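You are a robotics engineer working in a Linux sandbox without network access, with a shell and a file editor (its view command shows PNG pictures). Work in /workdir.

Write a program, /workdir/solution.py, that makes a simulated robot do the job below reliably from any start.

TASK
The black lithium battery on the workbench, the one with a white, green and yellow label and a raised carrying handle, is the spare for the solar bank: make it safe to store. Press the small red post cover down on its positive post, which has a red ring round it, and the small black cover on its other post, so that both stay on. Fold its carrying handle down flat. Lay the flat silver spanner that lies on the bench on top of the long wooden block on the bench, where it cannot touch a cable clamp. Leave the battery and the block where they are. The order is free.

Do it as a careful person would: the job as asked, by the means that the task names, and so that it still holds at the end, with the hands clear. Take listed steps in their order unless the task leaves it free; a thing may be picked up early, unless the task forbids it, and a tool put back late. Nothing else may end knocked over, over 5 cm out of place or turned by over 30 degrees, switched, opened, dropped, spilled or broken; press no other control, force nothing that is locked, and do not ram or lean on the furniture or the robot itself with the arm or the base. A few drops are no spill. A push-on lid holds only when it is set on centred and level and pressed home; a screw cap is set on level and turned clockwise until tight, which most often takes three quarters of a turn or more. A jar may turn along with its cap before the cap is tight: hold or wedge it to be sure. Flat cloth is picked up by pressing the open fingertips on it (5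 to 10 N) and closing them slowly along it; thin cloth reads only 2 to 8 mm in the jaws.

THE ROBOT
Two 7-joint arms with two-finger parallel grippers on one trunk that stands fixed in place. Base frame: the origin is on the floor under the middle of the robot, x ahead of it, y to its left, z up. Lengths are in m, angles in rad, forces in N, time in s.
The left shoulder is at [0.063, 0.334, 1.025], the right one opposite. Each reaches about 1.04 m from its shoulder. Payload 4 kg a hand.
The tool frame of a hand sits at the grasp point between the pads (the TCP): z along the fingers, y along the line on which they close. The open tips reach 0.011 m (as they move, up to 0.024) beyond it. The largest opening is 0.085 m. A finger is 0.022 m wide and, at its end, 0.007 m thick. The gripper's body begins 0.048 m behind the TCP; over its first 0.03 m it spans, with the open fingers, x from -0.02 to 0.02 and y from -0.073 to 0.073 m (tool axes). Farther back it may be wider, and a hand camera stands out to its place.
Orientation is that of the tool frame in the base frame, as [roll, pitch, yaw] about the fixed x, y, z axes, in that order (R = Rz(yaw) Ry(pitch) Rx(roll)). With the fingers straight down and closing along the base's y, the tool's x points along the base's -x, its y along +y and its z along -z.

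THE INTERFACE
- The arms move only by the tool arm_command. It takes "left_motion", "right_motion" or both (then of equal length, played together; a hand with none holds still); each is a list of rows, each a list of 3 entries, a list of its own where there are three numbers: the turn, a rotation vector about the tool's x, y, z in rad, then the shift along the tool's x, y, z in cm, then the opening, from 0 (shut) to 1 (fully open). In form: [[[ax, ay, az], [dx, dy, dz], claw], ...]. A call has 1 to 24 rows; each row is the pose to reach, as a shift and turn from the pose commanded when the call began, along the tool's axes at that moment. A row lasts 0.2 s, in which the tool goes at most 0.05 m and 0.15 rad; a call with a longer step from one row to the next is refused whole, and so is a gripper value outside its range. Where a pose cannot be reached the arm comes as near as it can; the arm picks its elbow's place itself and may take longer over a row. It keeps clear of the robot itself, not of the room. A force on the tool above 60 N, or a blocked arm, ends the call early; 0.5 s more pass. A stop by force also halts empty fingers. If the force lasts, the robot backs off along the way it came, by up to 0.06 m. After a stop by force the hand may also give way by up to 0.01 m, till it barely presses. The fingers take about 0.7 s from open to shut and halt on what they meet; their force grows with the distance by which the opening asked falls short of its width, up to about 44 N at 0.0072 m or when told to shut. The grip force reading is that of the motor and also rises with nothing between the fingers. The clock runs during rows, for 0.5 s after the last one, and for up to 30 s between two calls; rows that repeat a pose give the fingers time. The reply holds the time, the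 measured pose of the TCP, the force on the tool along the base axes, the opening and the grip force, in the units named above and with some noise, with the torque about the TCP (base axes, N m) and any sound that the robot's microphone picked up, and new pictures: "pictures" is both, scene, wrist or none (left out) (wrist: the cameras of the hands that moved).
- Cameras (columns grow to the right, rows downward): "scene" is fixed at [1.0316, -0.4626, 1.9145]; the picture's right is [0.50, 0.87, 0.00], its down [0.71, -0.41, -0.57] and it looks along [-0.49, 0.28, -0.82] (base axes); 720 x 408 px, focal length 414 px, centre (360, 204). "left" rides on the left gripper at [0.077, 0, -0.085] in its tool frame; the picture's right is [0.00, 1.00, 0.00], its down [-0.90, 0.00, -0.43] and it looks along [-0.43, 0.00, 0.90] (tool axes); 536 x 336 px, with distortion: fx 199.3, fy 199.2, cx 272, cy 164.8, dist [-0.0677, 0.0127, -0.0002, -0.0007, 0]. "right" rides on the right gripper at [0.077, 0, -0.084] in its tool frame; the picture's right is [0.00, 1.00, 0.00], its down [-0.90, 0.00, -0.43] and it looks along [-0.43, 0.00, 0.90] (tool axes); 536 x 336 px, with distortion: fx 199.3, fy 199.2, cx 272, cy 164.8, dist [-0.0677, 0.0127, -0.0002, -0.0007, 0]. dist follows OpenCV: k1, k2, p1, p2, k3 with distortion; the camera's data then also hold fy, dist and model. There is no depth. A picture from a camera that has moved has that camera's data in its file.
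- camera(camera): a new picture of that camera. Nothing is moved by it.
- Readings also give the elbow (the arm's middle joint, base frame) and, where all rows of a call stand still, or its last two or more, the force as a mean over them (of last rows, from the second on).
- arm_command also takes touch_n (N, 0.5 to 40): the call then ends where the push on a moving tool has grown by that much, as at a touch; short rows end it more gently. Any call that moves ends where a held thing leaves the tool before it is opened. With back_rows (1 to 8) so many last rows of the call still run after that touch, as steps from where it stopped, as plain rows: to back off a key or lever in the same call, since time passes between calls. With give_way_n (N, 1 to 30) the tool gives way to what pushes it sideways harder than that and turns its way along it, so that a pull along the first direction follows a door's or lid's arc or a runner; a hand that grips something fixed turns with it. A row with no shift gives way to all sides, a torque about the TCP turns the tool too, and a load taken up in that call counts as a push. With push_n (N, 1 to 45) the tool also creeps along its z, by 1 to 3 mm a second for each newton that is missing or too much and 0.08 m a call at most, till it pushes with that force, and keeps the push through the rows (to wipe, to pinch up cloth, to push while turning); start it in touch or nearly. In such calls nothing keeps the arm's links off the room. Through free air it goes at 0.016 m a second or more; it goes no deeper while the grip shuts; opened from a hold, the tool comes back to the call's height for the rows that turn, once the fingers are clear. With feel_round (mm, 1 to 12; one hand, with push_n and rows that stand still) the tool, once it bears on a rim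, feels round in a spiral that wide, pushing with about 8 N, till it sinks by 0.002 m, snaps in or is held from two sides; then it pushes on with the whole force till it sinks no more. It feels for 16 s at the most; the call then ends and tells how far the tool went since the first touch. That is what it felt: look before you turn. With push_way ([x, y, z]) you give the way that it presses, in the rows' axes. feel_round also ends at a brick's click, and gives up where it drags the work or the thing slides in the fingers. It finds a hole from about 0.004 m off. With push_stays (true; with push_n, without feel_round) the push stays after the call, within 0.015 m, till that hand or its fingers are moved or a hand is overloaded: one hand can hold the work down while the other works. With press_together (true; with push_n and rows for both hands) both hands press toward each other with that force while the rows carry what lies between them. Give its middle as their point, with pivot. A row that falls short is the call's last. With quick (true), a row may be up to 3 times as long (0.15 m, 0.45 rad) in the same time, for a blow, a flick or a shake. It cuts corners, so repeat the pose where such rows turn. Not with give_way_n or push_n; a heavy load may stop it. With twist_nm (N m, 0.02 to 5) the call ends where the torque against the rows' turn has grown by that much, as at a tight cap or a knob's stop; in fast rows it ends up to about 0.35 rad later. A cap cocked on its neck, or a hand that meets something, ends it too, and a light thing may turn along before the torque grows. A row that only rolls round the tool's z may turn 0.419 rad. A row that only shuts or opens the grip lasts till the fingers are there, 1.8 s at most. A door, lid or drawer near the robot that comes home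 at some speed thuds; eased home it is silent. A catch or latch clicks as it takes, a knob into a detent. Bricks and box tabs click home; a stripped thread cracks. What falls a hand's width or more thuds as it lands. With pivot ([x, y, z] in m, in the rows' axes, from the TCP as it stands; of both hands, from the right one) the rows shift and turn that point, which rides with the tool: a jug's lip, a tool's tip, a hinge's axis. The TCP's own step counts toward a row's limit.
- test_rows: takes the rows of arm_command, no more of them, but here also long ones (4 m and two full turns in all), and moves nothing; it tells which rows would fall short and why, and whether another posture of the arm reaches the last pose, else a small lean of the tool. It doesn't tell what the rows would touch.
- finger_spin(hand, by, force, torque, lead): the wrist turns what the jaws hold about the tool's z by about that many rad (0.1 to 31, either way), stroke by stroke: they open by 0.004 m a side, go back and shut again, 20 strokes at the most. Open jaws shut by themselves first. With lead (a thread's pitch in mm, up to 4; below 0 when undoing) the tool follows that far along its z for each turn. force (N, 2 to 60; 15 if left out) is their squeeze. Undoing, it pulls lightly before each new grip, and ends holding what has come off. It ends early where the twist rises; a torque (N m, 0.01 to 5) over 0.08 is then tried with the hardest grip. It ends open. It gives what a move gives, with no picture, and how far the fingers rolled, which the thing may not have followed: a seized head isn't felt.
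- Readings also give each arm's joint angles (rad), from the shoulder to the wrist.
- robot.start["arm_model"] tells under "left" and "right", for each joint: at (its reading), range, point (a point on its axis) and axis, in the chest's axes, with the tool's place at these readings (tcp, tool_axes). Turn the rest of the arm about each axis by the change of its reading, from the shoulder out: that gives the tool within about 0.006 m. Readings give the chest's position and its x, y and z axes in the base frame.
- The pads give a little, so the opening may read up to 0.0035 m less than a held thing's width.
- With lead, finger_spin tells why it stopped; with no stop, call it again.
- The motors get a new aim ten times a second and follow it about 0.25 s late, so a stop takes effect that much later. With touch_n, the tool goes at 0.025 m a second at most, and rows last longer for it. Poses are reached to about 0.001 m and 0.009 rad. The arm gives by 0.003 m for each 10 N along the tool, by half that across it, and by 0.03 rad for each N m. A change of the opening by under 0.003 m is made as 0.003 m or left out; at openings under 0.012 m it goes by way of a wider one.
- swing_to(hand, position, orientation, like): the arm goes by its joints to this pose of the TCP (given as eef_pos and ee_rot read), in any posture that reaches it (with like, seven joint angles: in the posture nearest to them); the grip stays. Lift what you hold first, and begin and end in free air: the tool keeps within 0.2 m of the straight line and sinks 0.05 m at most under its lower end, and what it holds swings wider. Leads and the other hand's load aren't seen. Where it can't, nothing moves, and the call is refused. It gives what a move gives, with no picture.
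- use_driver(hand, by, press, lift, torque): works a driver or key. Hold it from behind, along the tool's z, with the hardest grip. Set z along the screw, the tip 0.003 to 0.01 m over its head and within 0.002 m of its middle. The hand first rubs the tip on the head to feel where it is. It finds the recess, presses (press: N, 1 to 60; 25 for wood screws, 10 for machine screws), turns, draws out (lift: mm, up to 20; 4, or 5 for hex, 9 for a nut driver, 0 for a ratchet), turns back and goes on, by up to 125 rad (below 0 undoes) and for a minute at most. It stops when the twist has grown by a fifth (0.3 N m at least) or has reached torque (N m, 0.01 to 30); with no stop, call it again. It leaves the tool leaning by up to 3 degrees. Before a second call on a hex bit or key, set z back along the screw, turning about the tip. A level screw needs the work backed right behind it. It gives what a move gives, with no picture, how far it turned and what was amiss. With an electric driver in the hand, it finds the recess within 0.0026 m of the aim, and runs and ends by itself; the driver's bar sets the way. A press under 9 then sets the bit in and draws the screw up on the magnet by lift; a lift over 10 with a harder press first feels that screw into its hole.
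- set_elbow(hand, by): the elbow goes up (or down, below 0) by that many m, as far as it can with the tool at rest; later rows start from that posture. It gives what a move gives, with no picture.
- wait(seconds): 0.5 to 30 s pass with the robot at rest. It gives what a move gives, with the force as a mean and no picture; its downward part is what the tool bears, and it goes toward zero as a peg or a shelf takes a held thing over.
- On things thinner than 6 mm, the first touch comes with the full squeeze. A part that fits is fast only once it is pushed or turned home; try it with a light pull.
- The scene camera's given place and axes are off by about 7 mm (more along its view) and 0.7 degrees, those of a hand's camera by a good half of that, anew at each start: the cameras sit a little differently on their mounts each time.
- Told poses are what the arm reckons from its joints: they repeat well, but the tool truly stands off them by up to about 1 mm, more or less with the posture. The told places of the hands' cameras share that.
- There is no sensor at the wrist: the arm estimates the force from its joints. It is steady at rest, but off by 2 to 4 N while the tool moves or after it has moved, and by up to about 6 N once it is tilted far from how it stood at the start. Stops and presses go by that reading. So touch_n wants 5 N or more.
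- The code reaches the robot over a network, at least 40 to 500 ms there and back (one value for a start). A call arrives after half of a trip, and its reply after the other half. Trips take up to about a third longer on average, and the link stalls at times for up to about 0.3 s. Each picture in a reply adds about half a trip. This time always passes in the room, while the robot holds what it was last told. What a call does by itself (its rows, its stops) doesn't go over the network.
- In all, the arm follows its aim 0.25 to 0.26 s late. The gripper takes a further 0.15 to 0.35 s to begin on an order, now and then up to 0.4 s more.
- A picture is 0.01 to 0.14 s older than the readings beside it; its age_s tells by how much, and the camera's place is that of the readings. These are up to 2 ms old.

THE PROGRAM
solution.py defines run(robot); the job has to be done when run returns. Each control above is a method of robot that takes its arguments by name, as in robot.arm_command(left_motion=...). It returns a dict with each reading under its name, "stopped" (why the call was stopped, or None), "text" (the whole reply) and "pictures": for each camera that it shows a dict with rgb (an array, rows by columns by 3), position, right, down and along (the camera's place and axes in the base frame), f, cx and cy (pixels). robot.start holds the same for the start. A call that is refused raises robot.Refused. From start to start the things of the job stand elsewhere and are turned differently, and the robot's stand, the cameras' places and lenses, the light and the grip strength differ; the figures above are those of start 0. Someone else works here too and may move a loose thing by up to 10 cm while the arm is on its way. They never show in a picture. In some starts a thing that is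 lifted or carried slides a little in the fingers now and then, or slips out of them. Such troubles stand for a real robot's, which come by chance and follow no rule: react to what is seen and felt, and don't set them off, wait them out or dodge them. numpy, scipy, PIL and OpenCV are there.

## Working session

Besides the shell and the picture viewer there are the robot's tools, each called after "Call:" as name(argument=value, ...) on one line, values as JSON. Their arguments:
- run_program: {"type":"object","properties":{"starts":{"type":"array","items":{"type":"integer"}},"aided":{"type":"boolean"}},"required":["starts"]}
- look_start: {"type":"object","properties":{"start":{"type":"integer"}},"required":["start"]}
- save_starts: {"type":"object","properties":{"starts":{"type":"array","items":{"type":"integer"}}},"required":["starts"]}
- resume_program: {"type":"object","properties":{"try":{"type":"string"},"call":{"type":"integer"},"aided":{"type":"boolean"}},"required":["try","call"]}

Start 0 reads:
time_s: 0.0
left_eef_pos: [0.3615, 0.1052, 1.2345]
left_ee_rot: [-3.141, 0.0, 3.142]
left_ft_force: [0.0, 0.0, 0.0]
left_wrist_torque: [0.0, 0.0, 0.0]
left_opening: 0.0853
left_finger_force: 0.0
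left_joint angles: [0.599, 0.192, -0.054, 1.033, 0.01, 1.915, 2.494]
left_elbow: [0.1289, 0.289, 1.4381]
right_eef_pos: [0.3041, -0.2207, 1.2624]
right_ee_rot: [3.141, 0.0, -3.142]
right_ft_force: [0.0, 0.0, 0.0]
right_wrist_torque: [0.0, 0.0, 0.0]
right_opening: 0.0853
right_finger_force: 0.1
right_joint angles: [1.77, -0.19, 1.042, 1.229, 0.18, 2.004, 2.482]
right_elbow: [0.0832, -0.4011, 1.439]
chest position: [0.0003, -0.0001, 1.0249]
chest axes: [[1.0, -0.0002, 0.0], [0.0002, 1.0, 0.0], [0.0, 0.0, 1.0]]
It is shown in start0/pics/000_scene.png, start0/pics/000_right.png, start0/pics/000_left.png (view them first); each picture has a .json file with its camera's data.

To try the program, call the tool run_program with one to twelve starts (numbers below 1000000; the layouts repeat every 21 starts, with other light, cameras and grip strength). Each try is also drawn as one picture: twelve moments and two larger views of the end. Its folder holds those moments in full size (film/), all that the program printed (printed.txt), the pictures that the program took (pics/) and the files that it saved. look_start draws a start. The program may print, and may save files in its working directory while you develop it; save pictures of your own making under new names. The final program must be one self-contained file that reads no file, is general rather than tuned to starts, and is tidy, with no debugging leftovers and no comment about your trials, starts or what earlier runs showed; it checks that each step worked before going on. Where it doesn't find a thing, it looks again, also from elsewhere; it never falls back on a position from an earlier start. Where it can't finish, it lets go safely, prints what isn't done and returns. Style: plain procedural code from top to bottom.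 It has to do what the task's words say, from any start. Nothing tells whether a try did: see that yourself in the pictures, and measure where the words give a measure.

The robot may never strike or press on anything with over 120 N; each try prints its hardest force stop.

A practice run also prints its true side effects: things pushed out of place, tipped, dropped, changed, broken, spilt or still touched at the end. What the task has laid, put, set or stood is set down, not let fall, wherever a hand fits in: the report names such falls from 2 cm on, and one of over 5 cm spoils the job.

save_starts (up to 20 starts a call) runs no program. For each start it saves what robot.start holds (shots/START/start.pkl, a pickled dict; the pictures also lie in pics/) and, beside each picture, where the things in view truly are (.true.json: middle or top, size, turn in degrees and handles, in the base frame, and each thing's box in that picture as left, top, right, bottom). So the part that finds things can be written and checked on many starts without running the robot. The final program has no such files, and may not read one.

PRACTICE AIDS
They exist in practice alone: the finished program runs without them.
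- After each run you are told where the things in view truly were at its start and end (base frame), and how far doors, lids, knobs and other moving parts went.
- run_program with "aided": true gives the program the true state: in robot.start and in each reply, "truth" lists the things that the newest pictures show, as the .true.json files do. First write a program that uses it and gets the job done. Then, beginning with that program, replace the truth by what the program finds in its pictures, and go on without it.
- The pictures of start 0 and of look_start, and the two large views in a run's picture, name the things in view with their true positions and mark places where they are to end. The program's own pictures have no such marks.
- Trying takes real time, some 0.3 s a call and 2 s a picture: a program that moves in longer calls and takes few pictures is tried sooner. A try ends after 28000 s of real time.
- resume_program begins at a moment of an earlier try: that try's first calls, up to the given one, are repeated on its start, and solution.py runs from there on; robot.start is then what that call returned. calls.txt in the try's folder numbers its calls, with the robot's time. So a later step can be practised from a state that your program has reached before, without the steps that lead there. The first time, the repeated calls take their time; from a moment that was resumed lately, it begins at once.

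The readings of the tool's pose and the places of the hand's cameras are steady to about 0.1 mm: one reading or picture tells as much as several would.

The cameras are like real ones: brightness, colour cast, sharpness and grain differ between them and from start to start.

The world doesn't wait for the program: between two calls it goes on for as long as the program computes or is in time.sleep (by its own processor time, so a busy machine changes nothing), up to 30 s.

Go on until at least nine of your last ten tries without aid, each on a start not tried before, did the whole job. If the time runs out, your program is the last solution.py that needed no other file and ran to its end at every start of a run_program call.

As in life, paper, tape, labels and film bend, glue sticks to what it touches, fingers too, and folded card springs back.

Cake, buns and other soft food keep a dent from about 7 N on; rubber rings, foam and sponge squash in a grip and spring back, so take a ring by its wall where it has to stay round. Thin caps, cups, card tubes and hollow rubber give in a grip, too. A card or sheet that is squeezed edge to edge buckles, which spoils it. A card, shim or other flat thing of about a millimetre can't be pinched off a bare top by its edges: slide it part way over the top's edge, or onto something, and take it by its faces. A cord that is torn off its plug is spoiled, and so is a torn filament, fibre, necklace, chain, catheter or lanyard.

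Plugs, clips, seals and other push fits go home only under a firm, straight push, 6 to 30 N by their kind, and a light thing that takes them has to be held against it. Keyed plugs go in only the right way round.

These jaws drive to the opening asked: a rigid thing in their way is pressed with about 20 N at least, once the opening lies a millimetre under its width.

```bash
cd /workdir; ls -laR . | head -50; cat start0/pics/*.json; nproc; free -g; python3 -c "import cv2, numpy, scipy; print(cv2.__version__, numpy.__version__, scipy.__version__)"
```

```text
.:
total 16
drwxr-xr-x  4 agent agent 4096 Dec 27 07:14 .
drwxr-xr-x 22 root  root  4096 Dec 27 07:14 ..
drwxr-xr-x  2 agent agent 4096 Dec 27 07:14 pics
drwxr-xr-x  3 agent agent 4096 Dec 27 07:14 start0

./pics:
total 8
drwxr-xr-x 2 agent agent 4096 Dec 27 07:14 .
drwxr-xr-x 4 agent agent 4096 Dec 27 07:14 ..

./start0:
total 12
drwxr-xr-x 3 agent agent 4096 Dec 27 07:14 .
drwxr-xr-x 4 agent agent 4096 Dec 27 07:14 ..
drwxr-xr-x 2 agent agent 4096 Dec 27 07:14 pics

./start0/pics:
total 988
drwxr-xr-x 2 agent agent   4096 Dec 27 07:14 .
drwxr-xr-x 3 agent agent   4096 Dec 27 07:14 ..
-rw-r--r-- 1 agent agent    275 Jan  1  1970 000_left.json
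-rw-r--r-- 1 agent agent 274182 Jan  1  1970 000_left.png
-rw-r--r-- 1 agent agent    278 Jan  1  1970 000_right.json
-rw-r--r-- 1 agent agent 263536 Jan  1  1970 000_right.png
-rw-r--r-- 1 agent agent    198 Jan  1  1970 000_scene.json
-rw-r--r-- 1 agent agent 448978 Jan  1  1970 000_scene.png
{"position": [0.284, 0.1047, 1.3203], "right": [0.0001, 1.0, -0.0003], "down": [0.9019, 0.0001, 0.4318], "along": [0.4318, -0.0004, -0.9019], "f": 199.3, "cx": 272.0, "cy": 164.8, "fy": 199.2, "dist": [-0.0677, 0.0127, -0.0002, -0.0007, 0], "model": "radial", "age_s": 0.027}{"position": [0.2268, -0.2216, 1.3476], "right": [-0.0004, 1.0, -0.0003], "down": [0.9024, 0.0005, 0.4309], "along": [0.4309, -0.0001, -0.9024], "f": 199.3, "cx": 272.0, "cy": 164.8, "fy": 199.2, "dist": [-0.0677, 0.0127, -0.0002, -0.0007, 0], "model": "radial", "age_s": 0.048}{"position": [1.0316, -0.4626, 1.9145], "right": [0.4988, 0.8667, 0.0], "down": [0.7146, -0.4112, -0.5659], "along": [-0.4905, 0.2822, -0.8245], "f": 414.2, "cx": 360.0, "cy": 204.0, "age_s": 0.025}2
               total        used        free      shared  buff/cache   available
Mem:               3           0           3           0           0           3
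Swap:              0           0           0
4.12.0 2.3.5 1.16.1
```

View /workdir/start0/pics/000_scene.png

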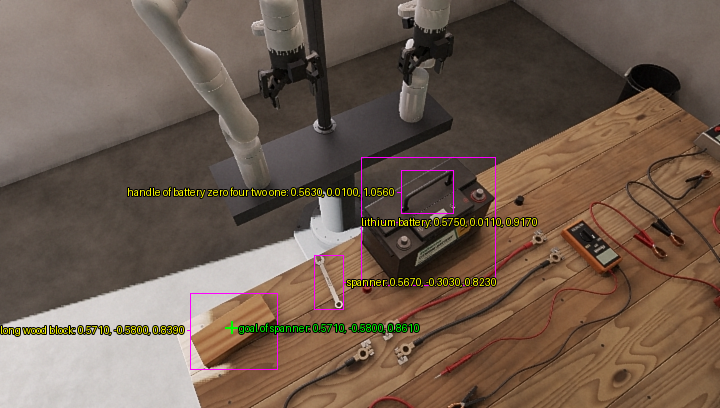

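View /workdir/start0/pics/000_right.png

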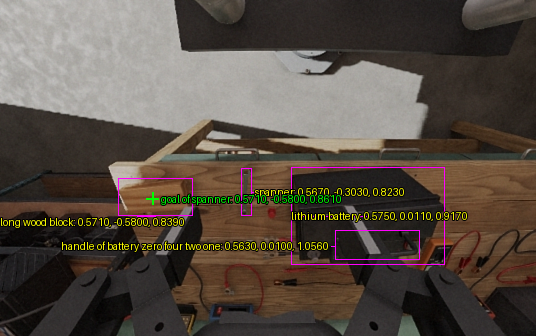

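View /workdir/start0/pics/000_left.png

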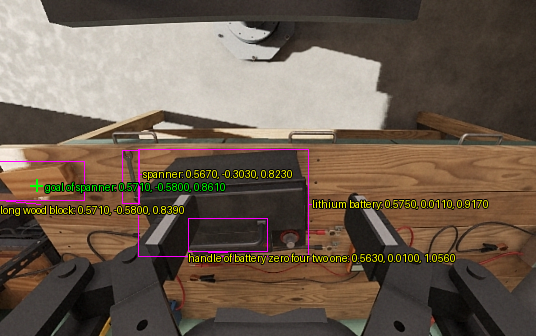

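Call:
save_starts(starts=[0,1,2,3,4,5,6,7,8,9,10,11,12,13,14,15,16,17,18,19])

```text
shots/0: start.pkl, pics/000_scene.true.json, pics/000_right.true.json, pics/000_left.true.json
shots/1: start.pkl, pics/000_scene.true.json, pics/000_right.true.json, pics/000_left.true.json
shots/2: start.pkl, pics/000_scene.true.json, pics/000_right.true.json, pics/000_left.true.json
shots/3: start.pkl, pics/000_scene.true.json, pics/000_right.true.json, pics/000_left.true.json
shots/4: start.pkl, pics/000_scene.true.json, pics/000_right.true.json, pics/000_left.true.json
shots/5: start.pkl, pics/000_scene.true.json, pics/000_right.true.json, pics/000_left.true.json
shots/6: start.pkl, pics/000_scene.true.json, pics/000_right.true.json, pics/000_left.true.json
shots/7: start.pkl, pics/000_scene.true.json, pics/000_right.true.json, pics/000_left.true.json
shots/8: start.pkl, pics/000_scene.true.json, pics/000_right.true.json, pics/000_left.true.json
shots/9: start.pkl, pics/000_scene.true.json, pics/000_right.true.json, pics/000_left.true.json
shots/10: start.pkl, pics/000_scene.true.json, pics/000_right.true.json, pics/000_left.true.json
shots/11: start.pkl, pics/000_scene.true.json, pics/000_right.true.json, pics/000_left.true.json
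shots/12: start.pkl, pics/000_scene.true.json, pics/000_right.true.json, pics/000_left.true.json
shots/13: start.pkl, pics/000_scene.true.json, pics/000_right.true.json, pics/000_left.true.json
shots/14: start.pkl, pics/000_scene.true.json, pics/000_right.true.json, pics/000_left.true.json
shots/15: start.pkl, pics/000_scene.true.json, pics/000_right.true.json, pics/000_left.true.json
shots/16: start.pkl, pics/000_scene.true.json, pics/000_right.true.json, pics/000_left.true.json
shots/17: start.pkl, pics/000_scene.true.json, pics/000_right.true.json, pics/000_left.true.json
shots/18: start.pkl, pics/000_scene.true.json, pics/000_right.true.json, pics/000_left.true.json
shots/19: start.pkl, pics/000_scene.true.json, pics/000_right.true.json, pics/000_left.true.json
```

```bash
cd /workdir; ls -R shots/0; cat shots/0/pics/000_scene.true.json; echo; cat shots/1/pics/000_scene.true.json; python3 -c "
import pickle
d=pickle.load(open('shots/0/start.pkl','rb'))
for k,v in d.items():
    if k=='pictures':
        for c,p in v.items(): print(c,{a:(b if a!='rgb' else b.shape) for a,b in p.items()})
    else: print(k,repr(v))
"
```

```text
shots/0:
pics
start.pkl

shots/0/pics:
000_left.json
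000_left.png
000_left.true.json
000_right.json
000_right.png
000_right.true.json
000_scene.json
000_scene.png
000_scene.true.json
{"time_s": 0.0, "things": [{"name": "lithium battery", "centre": [0.575, 0.011, 0.917], "size": [0.174, 0.342, 0.194], "yaw": 4.0, "tilt": 0, "foot_top_z": [0.82, 1.013], "box": [361, 157, 495, 285]}, {"name": "handle of battery zero four two one", "centre": [0.563, 0.01, 1.056], "handles": [[0.563, 0.01, 1.068]], "moves": "turns", "axis": [-0.08, 1.0, 0.0], "pivot": [0.563, 0.01, 1.016], "now": 90.0, "shut_open": [0.0, 92.0], "box": [401, 170, 453, 213]}, {"name": "spanner", "centre": [0.567, -0.303, 0.823], "size": [0.173, 0.029, 0.007], "yaw": 174.0, "tilt": 0, "foot_top_z": [0.82, 0.827], "box": [314, 255, 343, 309]}, {"name": "long wood block", "centre": [0.571, -0.58, 0.839], "size": [0.2, 0.089, 0.038], "yaw": 96.0, "tilt": 0, "foot_top_z": [0.82, 0.858], "box": [190, 293, 277, 369]}]}
{"time_s": 0.0, "things": [{"name": "lithium battery", "centre": [0.592, 0.209, 0.917], "size": [0.174, 0.342, 0.194], "yaw": 178.0, "tilt": 0, "foot_top_z": [0.82, 1.013], "box": [203, 226, 411, 408]}, {"name": "handle of battery zero four two one", "centre": [0.604, 0.208, 1.056], "handles": [[0.604, 0.208, 1.068]], "moves": "turns", "axis": [-0.04, -1.0, 0.0], "pivot": [0.604, 0.208, 1.016], "now": 90.0, "shut_open": [0.0, 92.0], "box": [265, 216, 345, 276]}, {"name": "spanner", "centre": [0.588, -0.203, 0.823], "size": [0.173, 0.029, 0.007], "yaw": 6.0, "tilt": 0, "foot_top_z": [0.82, 0.827], "box": [414, 264, 480, 291]}, {"name": "long wood block", "centre": [0.573, -0.419, 0.839], "size": [0.2, 0.089, 0.038], "yaw": 7.0, "tilt": 0, "foot_top_z": [0.82, 0.858], "box": [458, 225, 545, 269]}, {"name": "gauge button of battery zero four two one", "centre":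 [0.541, 0.175, 1.012], "handles": [[0.541, 0.175, 1.013]], "moves": "slides", "axis": [0.0, 0.0, -1.0], "now": -0.0, "shut_open": [0.0, 0.002], "box": [342, 261, 351, 267]}]}stopped None
text 'time_s: 0.0\nleft_eef_pos: [0.3615, 0.1052, 1.2345]\nleft_ee_rot: [-3.141, 0.0, 3.142]\nleft_ft_force: [0.0, 0.0, 0.0]\nleft_wrist_torque: [0.0, 0.0, 0.0]\nleft_opening: 0.0853\nleft_finger_force: 0.0\nleft_joint angles: [0.599, 0.192, -0.054, 1.033, 0.01, 1.915, 2.494]\nleft_elbow: [0.1289, 0.289, 1.4381]\nright_eef_pos: [0.3041, -0.2207, 1.2624]\nright_ee_rot: [3.141, 0.0, -3.142]\nright_ft_force: [0.0, 0.0, 0.0]\nright_wrist_torque: [0.0, 0.0, 0.0]\nright_opening: 0.0853\nright_finger_force: 0.1\nright_joint angles: [1.77, -0.19, 1.042, 1.229, 0.18, 2.004, 2.482]\nright_elbow: [0.0832, -0.4011, 1.439]\nchest position: [0.0003, -0.0001, 1.0249]\nchest axes: [[1.0, -0.0002, 0.0], [0.0002, 1.0, 0.0], [0.0, 0.0, 1.0]]'
time_s 0.0
left_eef_pos [0.3615, 0.1052, 1.2345]
left_ee_rot [-3.141, 0.0, 3.142]
left_ft_force [0.0, 0.0, 0.0]
left_wrist_torque [0.0, 0.0, 0.0]
left_opening 0.0853
left_finger_force 0.0
left_joint angles [0.599, 0.192, -0.054, 1.033, 0.01, 1.915, 2.494]
left_elbow [0.1289, 0.289, 1.4381]
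right_eef_pos [0.3041, -0.2207, 1.2624]
right_ee_rot [3.141, 0.0, -3.142]
right_ft_force [0.0, 0.0, 0.0]
right_wrist_torque [0.0, 0.0, 0.0]
right_opening 0.0853
right_finger_force 0.1
right_joint angles [1.77, -0.19, 1.042, 1.229, 0.18, 2.004, 2.482]
right_elbow [0.0832, -0.4011, 1.439]
chest position [0.0003, -0.0001, 1.0249]
chest axes [[1.0, -0.0002, 0.0], [0.0002, 1.0, 0.0], [0.0, 0.0, 1.0]]
scene {'position': array([ 1.0316, -0.4626,  1.9145]), 'right': array([0.4988, 0.8667, 0.    ]), 'down': array([ 0.7146, -0.4112, -0.5659]), 'along': array([-0.4905,  0.2822, -0.8245]), 'f': 414.2, 'cx': 360.0, 'cy': 204.0, 'age_s': 0.025, 'rgb': (408, 720, 3)}
right {'position': array([ 0.2268, -0.2216,  1.3476]), 'right': array([-4.e-04,  1.e+00, -3.e-04]), 'down': array([9.024e-01, 5.000e-04, 4.309e-01]), 'along': array([ 4.309e-01, -1.000e-04, -9.024e-01]), 'f': 199.3, 'cx': 272.0, 'cy': 164.8, 'fy': 199.2, 'dist': array([-0.0677,  0.0127, -0.0002, -0.0007,  0.    ]), 'model': 'radial', 'age_s': 0.048, 'rgb': (336, 536, 3)}
left {'position': array([0.284 , 0.1047, 1.3203]), 'right': array([ 1.e-04,  1.e+00, -3.e-04]), 'down': array([9.019e-01, 1.000e-04, 4.318e-01]), 'along': array([ 4.318e-01, -4.000e-04, -9.019e-01]), 'f': 199.3, 'cx': 272.0, 'cy': 164.8, 'fy': 199.2, 'dist': array([-0.0677,  0.0127, -0.0002, -0.0007,  0.    ]), 'model': 'radial', 'age_s': 0.027, 'rgb': (336, 536, 3)}
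arm_model {'left': {'at': [0.59812, 0.19286, -0.05393, 1.03323, 0.011, 1.9148, 2.4939], 'range': [[-3.05433, 3.05433], [-2.19911, 2.19911], [-3.05433, 3.05433], [0.03491, 2.53073], [-3.05433, 3.05433], [-2.04204, 2.04204], [-3.05433, 3.05433]], 'point': [[0.06, 0.33, -0.1284], [0.063, 0.3344, 0.0], [0.0999, 0.317, 0.2065], [0.1294, 0.2892, 0.413], [0.282, 0.1659, 0.4836], [0.3614, 0.1056, 0.5194], [0.3614, 0.1054, 0.352]], 'axis': [[0.0, 0.0, -1.0], [0.5631, 0.8264, 0.0], [0.1583, -0.1079, 0.9815], [0.6061, 0.7953, -0.0103], [0.7506, -0.5676, 0.3383], [0.6031, 0.7976, 0.0], [0.0008, -0.0006, -1.0]], 'slides': [False, False, False, False, False, False, False], 'tcp': [0.3615, 0.1053, 0.2099], 'tool_axes': [[-1.0, -0.0003, -0.0008], [-0.0003, 1.0, -0.0006], [0.0008, -0.0006, -1.0]]}, 'right': {'at': [1.76924, -0.18954, 1.04126, 1.22854, 0.18047, 2.00329, 2.48256], 'range': [[-3.05433, 3.05433], [-2.19911, 2.19911], [-3.05433, 3.05433], [0.03491, 2.53073], [-3.05433, 3.05433], [-2.04204, 2.04204], [-3.05433, 3.05433]], 'point': [[0.06, -0.33, -0.1284], [0.0653, -0.3289, 0.0], [0.0793, -0.3665, 0.2066], [0.0829, -0.4007, 0.4143], [0.2282, -0.2801, 0.5027], [0.3041, -0.221, 0.5471], [0.304, -0.2209, 0.3796]], 'axis': [[0.0, 0.0, 1.0], [-0.9804, -0.1972, 0.0], [-0.0371, 0.1846, -0.9821], [-0.6623, 0.7314, 0.1625], [-0.7174, -0.5565, -0.4192], [-0.6127, 0.7903, -0.0004], [-0.0002, 0.0003, 1.0]], 'slides': [False, False, False, False, False, False, False], 'tcp': [0.3041, -0.2209, 0.2376], 'tool_axes': [[-1.0, -0.0005, -0.0002], [-0.0005, 1.0, -0.0003], [0.0002, -0.0003, -1.0]]}}
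```

Call:
save_starts(starts=[20])

```text
shots/20: start.pkl, pics/000_scene.true.json, pics/000_right.true.json, pics/000_left.true.json
```

```bash
cd /workdir; python3 -c "
import json,pickle,numpy as np
for s in range(21):
    d=pickle.load(open(f'shots/{s}/start.pkl','rb'))
    T={}
    for c in ['scene','left','right']:
        for t in json.load(open(f'shots/{s}/pics/000_{c}.true.json'))['things']: T[t['name']]=t
    print(s,'cam',d['pictures']['scene']['position'],d['pictures']['scene']['f'],d['pictures']['scene']['rgb'].shape,'L',d['left_eef_pos'],'R',d['right_eef_pos'],d['chest position'])
    for n,t in T.items():
        print('    ',n[:22],t['centre'],t.get('size'),t.get('yaw'),t.get('foot_top_z'),t.get('axis'),t.get('now'))
"
python3 -c "
import cv2,numpy as np
for k in range(4):
    ims=[cv2.imread(f'/workdir/shots/{s}/pics/000_scene.png') for s in range(k*6,min(21,k*6+6))]
    while len(ims)<6: ims.append(np.zeros_like(ims[0]))
    cv2.imwrite(f'/tmp/m{k}.png',np.vstack([np.hstack(ims[i:i+2]) for i in (0,2,4)]))
"
```

```text
0 cam [ 1.0316 -0.4626  1.9145] 414.2 (408, 720, 3) L [0.3615, 0.1052, 1.2345] R [0.3041, -0.2207, 1.2624] [0.0003, -0.0001, 1.0249]
     lithium battery [0.575, 0.011, 0.917] [0.174, 0.342, 0.194] 4.0 [0.82, 1.013] None None
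     handle of battery zero [0.563, 0.01, 1.056] None None None [-0.08, 1.0, 0.0] 90.0
     spanner [0.567, -0.303, 0.823] [0.173, 0.029, 0.007] 174.0 [0.82, 0.827] None None
     long wood block [0.571, -0.58, 0.839] [0.2, 0.089, 0.038] 96.0 [0.82, 0.858] None None
1 cam [-0.047   0.7478  1.434 ] 540.3 (408, 720, 3) L [0.3104, 0.2124, 1.2341] R [0.3633, -0.0979, 1.2341] [-0.0, -0.0002, 1.0249]
     lithium battery [0.592, 0.209, 0.917] [0.174, 0.342, 0.194] 178.0 [0.82, 1.013] None None
     handle of battery zero [0.604, 0.208, 1.056] None None None [-0.04, -1.0, 0.0] 90.0
     spanner [0.588, -0.203, 0.823] [0.173, 0.029, 0.007] 6.0 [0.82, 0.827] None None
     long wood block [0.573, -0.419, 0.839] [0.2, 0.089, 0.038] 7.0 [0.82, 0.858] None None
     gauge button of batter [0.541, 0.175, 1.012] None None None [0.0, 0.0, -1.0] -0.0
2 cam [-0.1476  0.8657  1.883 ] 560.5 (408, 720, 3) L [0.3178, 0.2017, 1.2339] R [0.3573, -0.1178, 1.2559] [0.0001, -0.0002, 1.0249]
     lithium battery [0.56, 0.15, 0.917] [0.174, 0.342, 0.194] 180.0 [0.82, 1.013] None None
     handle of battery zero [0.572, 0.15, 1.056] None None None [0.0, -1.0, 0.0] 90.0
     spanner [0.481, -0.121, 0.823] [0.173, 0.029, 0.007] -87.0 [0.82, 0.827] None None
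     long wood block [0.624, -0.332, 0.839] [0.2, 0.089, 0.038] -87.0 [0.82, 0.858] None None
     gauge button of batter [0.51, 0.114, 1.012] None None None [0.0, 0.0, -1.0] -0.0
3 cam [-0.9413  1.5107  1.9441] 560.5 (408, 720, 3) L [0.3278, 0.1848, 1.2342] R [0.3474, -0.1458, 1.2342] [-0.0002, -0.0001, 1.0249]
     lithium battery [0.56, 0.15, 0.917] [0.174, 0.342, 0.194] 180.0 [0.82, 1.013] None None
     handle of battery zero [0.572, 0.15, 1.056] None None None [0.0, -1.0, 0.0] 90.0
     spanner [0.475, -0.198, 0.823] [0.173, 0.029, 0.007] 97.0 [0.82, 0.827] None None
     long wood block [0.575, -0.482, 0.839] [0.2, 0.089, 0.038] 117.0 [0.82, 0.858] None None
     gauge button of batter [0.51, 0.114, 1.012] None None None [0.0, 0.0, -1.0] -0.0
4 cam [0.082  0.8494 1.373 ] 468.7 (408, 720, 3) L [0.3485, 0.1421, 1.2343] R [0.3573, -0.1179, 1.2341] [-0.0001, -0.0001, 1.0248]
     lithium battery [0.56, 0.15, 0.917] [0.174, 0.342, 0.194] 180.0 [0.82, 1.013] None None
     handle of battery zero [0.572, 0.15, 1.056] None None None [0.0, -1.0, 0.0] 90.0
     spanner [0.524, -0.14, 0.823] [0.173, 0.029, 0.007] -75.0 [0.82, 0.827] None None
     long wood block [0.589, -0.529, 0.839] [0.2, 0.089, 0.038] 104.0 [0.82, 0.858] None None
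     gauge button of batter [0.51, 0.114, 1.012] None None None [0.0, 0.0, -1.0] -0.0
5 cam [-0.5574  1.0065  2.0528] 560.5 (408, 720, 3) L [0.3333, 0.1749, 1.2349] R [0.3564, -0.1204, 1.2334] [0.0, 0.0, 1.0249]
     lithium battery [0.61, 0.15, 0.917] [0.174, 0.342, 0.194] 180.0 [0.82, 1.013] None None
     handle of battery zero [0.622, 0.15, 1.056] None None None [0.0, -1.0, 0.0] 90.0
     spanner [0.553, -0.19, 0.823] [0.173, 0.029, 0.007] 161.0 [0.82, 0.827] None None
     long wood block [0.632, -0.538, 0.839] [0.2, 0.089, 0.038] -44.0 [0.82, 0.858] None None
     gauge button of batter [0.56, 0.114, 1.012] None None None [0.0, 0.0, -1.0] -0.0
6 cam [-0.7339 -2.0237  1.5774] 560.5 (408, 720, 3) L [0.3639, 0.0958, 1.234] R [0.3309, -0.1786, 1.2339] [0.0001, 0.0001, 1.0249]
     lithium battery [0.57, 0.022, 0.917] [0.174, 0.342, 0.194] 174.0 [0.82, 1.013] None None
     handle of battery zero [0.582, 0.021, 1.056] None None None [-0.1, -1.0, 0.0] 90.0
     spanner [0.573, -0.319, 0.823] [0.173, 0.029, 0.007] -4.0 [0.82, 0.827] None None
     long wood block [0.613, -0.619, 0.839] [0.2, 0.089, 0.038] 10.0 [0.82, 0.858] None None
     gauge button of batter [0.517, -0.009, 1.012] None None None [0.0, 0.0, -1.0] -0.0
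7 cam [ 0.0267 -0.0165  1.4987] 301.1 (408, 720, 3) L [0.344, 0.1521, 1.2566] R [0.3399, -0.16, 1.2344] [-0.0001, 0.0, 1.0247]
     lithium battery [0.478, 0.1, 0.917] [0.174, 0.342, 0.194] 178.0 [0.82, 1.013] None None
     handle of battery zero [0.49, 0.099, 1.056] None None None [-0.04, -1.0, 0.0] 90.0
     spanner [0.438, -0.331, 0.823] [0.173, 0.029, 0.007] 84.0 [0.82, 0.827] None None
     long wood block [0.465, -0.548, 0.839] [0.2, 0.089, 0.038] 50.0 [0.82, 0.858] None None
     gauge button of batter [0.427, 0.066, 1.012] None None None [0.0, 0.0, -1.0] -0.0
8 cam [-0.4889  1.3358  1.7006] 560.5 (408, 720, 3) L [0.3521, 0.1321, 1.2589] R [0.3428, -0.1547, 1.2345] [0.0001, 0.0001, 1.0247]
     lithium battery [0.507, 0.137, 0.917] [0.174, 0.342, 0.194] -176.0 [0.82, 1.013] None None
     handle of battery zero [0.519, 0.138, 1.056] None None None [0.08, -1.0, 0.0] 90.0
     spanner [0.591, -0.311, 0.823] [0.173, 0.029, 0.007] 108.0 [0.82, 0.827] None None
     long wood block [0.454, -0.507, 0.839] [0.2, 0.089, 0.038] 67.0 [0.82, 0.858] None None
     gauge button of batter [0.46, 0.097, 1.012] None None None [0.0, 0.0, -1.0] -0.0
     red post cover [0.54, -0.12, 0.832] [0.026, 0.026, 0.024] -90.0 [0.82, 0.844] None None
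9 cam [-0.0324  0.5865  1.8534] 511.2 (408, 720, 3) L [0.3014, 0.2251, 1.2576] R [0.3766, -0.0139, 1.2347] [-0.0, -0.0001, 1.0247]
     lithium battery [0.499, 0.316, 0.917] [0.174, 0.342, 0.194] 166.0 [0.82, 1.013] None None
     handle of battery zero [0.511, 0.313, 1.056] None None None [-0.25, -0.97, 0.0] 90.0
     spanner [0.443, -0.134, 0.823] [0.173, 0.029, 0.007] 147.0 [0.82, 0.827] None None
     long wood block [0.56, -0.438, 0.839] [0.2, 0.089, 0.038] 98.0 [0.82, 0.858] None None
     gauge button of batter [0.442, 0.293, 1.012] None None None [0.0, 0.0, -1.0] -0.0
     red post cover [0.54, -0.02, 0.832] [0.026, 0.026, 0.024] -90.0 [0.82, 0.844] None None
10 cam [ 0.0266 -0.0273  1.503 ] 285.7 (408, 720, 3) L [0.3458, 0.1477, 1.2339] R [0.3245, -0.19, 1.234] [-0.0002, 0.0, 1.0248]
     lithium battery [0.499, 0.102, 0.917] [0.174, 0.342, 0.194] -176.0 [0.82, 1.013] None None
     handle of battery zero [0.511, 0.102, 1.056] None None None [0.06, -1.0, 0.0] 90.0
     spanner [0.568, -0.372, 0.823] [0.173, 0.029, 0.007] -18.0 [0.82, 0.827] None None
     long wood block [0.548, -0.529, 0.839] [0.2, 0.089, 0.038] 19.0 [0.82, 0.858] None None
     gauge button of batter [0.451, 0.063, 1.012] None None None [0.0, 0.0, -1.0] -0.0
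11 cam [3.2300e-02 1.5000e-03 1.5051e+00] 291.7 (408, 720, 3) L [0.3509, 0.1367, 1.2653] R [0.3382, -0.1647, 1.234] [0.0002, 0.0001, 1.025]
     lithium battery [0.59, 0.013, 0.917] [0.174, 0.342, 0.194] 161.0 [0.82, 1.013] None None
     handle of battery zero [0.601, 0.009, 1.056] None None None [-0.32, -0.95, 0.0] 90.0
     spanner [0.711, -0.311, 0.823] [0.173, 0.029, 0.007] -88.0 [0.82, 0.827] None None
     long wood block [0.541, -0.4, 0.839] [0.2, 0.089, 0.038] -101.0 [0.82, 0.858] None None
     gauge button of batter [0.531, -0.005, 1.012] None None None [0.0, 0.0, -1.0] -0.0
12 cam [-0.4698 -0.622   1.598 ] 533.1 (408, 720, 3) L [0.3759, 0.0048, 1.2334] R [0.2729, -0.2586, 1.2749] [0.0, -0.0, 1.0248]
     lithium battery [0.364, 0.03, 0.917] [0.174, 0.342, 0.194] -180.0 [0.82, 1.013] None None
     handle of battery zero [0.376, 0.03, 1.056] None None None [0.0, -1.0, 0.0] 90.0
     spanner [0.502, -0.529, 0.823] [0.173, 0.029, 0.007] -111.0 [0.82, 0.827] None None
     long wood block [0.344, -0.653, 0.839] [0.2, 0.089, 0.038] -60.0 [0.82, 0.858] None None
     gauge button of batter [0.314, -0.006, 1.012] None None None [0.0, 0.0, -1.0] -0.0
13 cam [-0.0403 -1.1013  1.9722] 560.5 (408, 720, 3) L [0.3423, 0.1552, 1.2342] R [0.3458, -0.1482, 1.2339] [0.0001, -0.0001, 1.0248]
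     lithium battery [0.517, 0.071, 0.917] [0.174, 0.342, 0.194] -170.0 [0.82, 1.013] None None
     handle of battery zero [0.529, 0.073, 1.056] None None None [0.18, -0.98, 0.0] 90.0
     spanner [0.5, -0.235, 0.823] [0.173, 0.029, 0.007] -118.0 [0.82, 0.827] None None
     long wood block [0.547, -0.565, 0.839] [0.2, 0.089, 0.038] -96.0 [0.82, 0.858] None None
     gauge button of batter [0.474, 0.027, 1.012] None None None [0.0, 0.0, -1.0] -0.0
14 cam [ 0.0217 -0.9584  2.1984] 499.6 (408, 720, 3) L [0.3658, 0.0859, 1.2341] R [0.3176, -0.2017, 1.234] [0.0002, -0.0002, 1.0249]
     lithium battery [0.481, 0.087, 0.917] [0.174, 0.342, 0.194] -157.0 [0.82, 1.013] None None
     handle of battery zero [0.492, 0.092, 1.056] None None None [0.4, -0.92, 0.0] 90.0
     spanner [0.519, -0.466, 0.823] [0.173, 0.029, 0.007] 3.0 [0.82, 0.827] None None
     long wood block [0.485, -0.646, 0.839] [0.2, 0.089, 0.038] 91.0 [0.82, 0.858] None None
     gauge button of batter [0.45, 0.034, 1.012] None None None [0.0, 0.0, -1.0] -0.0
15 cam [0.0318 0.7461 1.44  ] 486.3 (408, 720, 3) L [0.3407, 0.1588, 1.234] R [0.3376, -0.1658, 1.2339] [0.0001, 0.0, 1.0248]
     lithium battery [0.56, 0.1, 0.917] [0.174, 0.342, 0.194] 180.0 [0.82, 1.013] None None
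     handle of battery zero [0.572, 0.1, 1.056] None None None [0.0, -1.0, 0.0] 90.0
     spanner [0.521, -0.278, 0.823] [0.173, 0.029, 0.007] -87.0 [0.82, 0.827] None None
     long wood block [0.618, -0.543, 0.839] [0.2, 0.089, 0.038] 9.0 [0.82, 0.858] None None
     gauge button of batter [0.51, 0.064, 1.012] None None None [0.0, 0.0, -1.0] -0.0
16 cam [-0.0724  0.7421  1.4168] 525.5 (408, 720, 3) L [0.3352, 0.1708, 1.2341] R [0.362, -0.101, 1.2338] [0.0001, -0.0, 1.0251]
     lithium battery [0.56, 0.15, 0.917] [0.174, 0.342, 0.194] 180.0 [0.82, 1.013] None None
     handle of battery zero [0.572, 0.15, 1.056] None None None [0.0, -1.0, 0.0] 90.0
     spanner [0.502, -0.21, 0.823] [0.173, 0.029, 0.007] -144.0 [0.82, 0.827] None None
     long wood block [0.604, -0.537, 0.839] [0.2, 0.089, 0.038] -10.0 [0.82, 0.858] None None
     gauge button of batter [0.51, 0.114, 1.012] None None None [0.0, 0.0, -1.0] -0.0
17 cam [0.8664 0.8161 1.7977] 426.1 (408, 720, 3) L [0.3183, 0.3322, 1.2342] R [0.3757, 0.0216, 1.2336] [-0.0001, 0.0001, 1.0248]
     lithium battery [0.429, 0.347, 0.917] [0.174, 0.342, 0.194] -11.0 [0.82, 1.013] None None
     handle of battery zero [0.417, 0.349, 1.056] None None None [0.19, 0.98, 0.0] 90.0
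     spanner [0.385, 0.028, 0.823] [0.173, 0.029, 0.007] -96.0 [0.82, 0.827] None None
     long wood block [0.57, -0.294, 0.839] [0.2, 0.089, 0.038] -15.0 [0.82, 0.858] None None
     gauge button of batter [0.485, 0.373, 1.012] None None None [0.0, 0.0, -1.0] -0.0
     red post cover [0.49, 0.13, 0.832] [0.026, 0.026, 0.024] -90.0 [0.82, 0.844] None None
18 cam [0.1188 0.9542 1.9103] 560.5 (408, 720, 3) L [0.3455, 0.1483, 1.2604] R [0.3591, -0.112, 1.2344] [-0.0, 0.0001, 1.0246]
     lithium battery [0.591, 0.165, 0.917] [0.174, 0.342, 0.194] 159.0 [0.82, 1.013] None None
     handle of battery zero [0.602, 0.16, 1.056] None None None [-0.35, -0.94, 0.0] 90.0
     spanner [0.668, -0.197, 0.823] [0.173, 0.029, 0.007] -174.0 [0.82, 0.827] None None
     long wood block [0.562, -0.364, 0.839] [0.2, 0.089, 0.038] -136.0 [0.82, 0.858] None None
     gauge button of batter [0.532, 0.149, 1.012] None None None [0.0, 0.0, -1.0] -0.0
19 cam [ 0.0822 -1.1764  1.9228] 510.9 (408, 720, 3) L [0.3322, 0.1772, 1.2339] R [0.3534, -0.1286, 1.2342] [0.0, 0.0001, 1.0246]
     lithium battery [0.49, 0.192, 0.917] [0.174, 0.342, 0.194] -163.0 [0.82, 1.013] None None
     handle of battery zero [0.502, 0.195, 1.056] None None None [0.29, -0.96, 0.0] 90.0
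     spanner [0.542, -0.262, 0.823] [0.173, 0.029, 0.007] 158.0 [0.82, 0.827] None None
     long wood block [0.506, -0.533, 0.839] [0.2, 0.089, 0.038] -143.0 [0.82, 0.858] None None
     gauge button of batter [0.453, 0.143, 1.012] None None None [0.0, 0.0, -1.0] -0.0
     red post cover [0.54, -0.12, 0.832] [0.026, 0.026, 0.024] -90.0 [0.82, 0.844] None None
20 cam [-0.1392  0.6954  2.0129] 560.5 (408, 720, 3) L [0.355, 0.1239, 1.2342] R [0.3353, -0.1712, 1.2344] [-0.0001, -0.0, 1.0249]
     lithium battery [0.56, 0.1, 0.917] [0.174, 0.342, 0.194] 180.0 [0.82, 1.013] None None
     handle of battery zero [0.572, 0.1, 1.056] None None None [0.0, -1.0, 0.0] 90.0
     spanner [0.565, -0.242, 0.823] [0.173, 0.029, 0.007] 9.0 [0.82, 0.827] None None
     long wood block [0.506, -0.428, 0.839] [0.2, 0.089, 0.038] 179.0 [0.82, 0.858] None None
     gauge button of batter [0.51, 0.064, 1.012] None None None [0.0, 0.0, -1.0] -0.0
```

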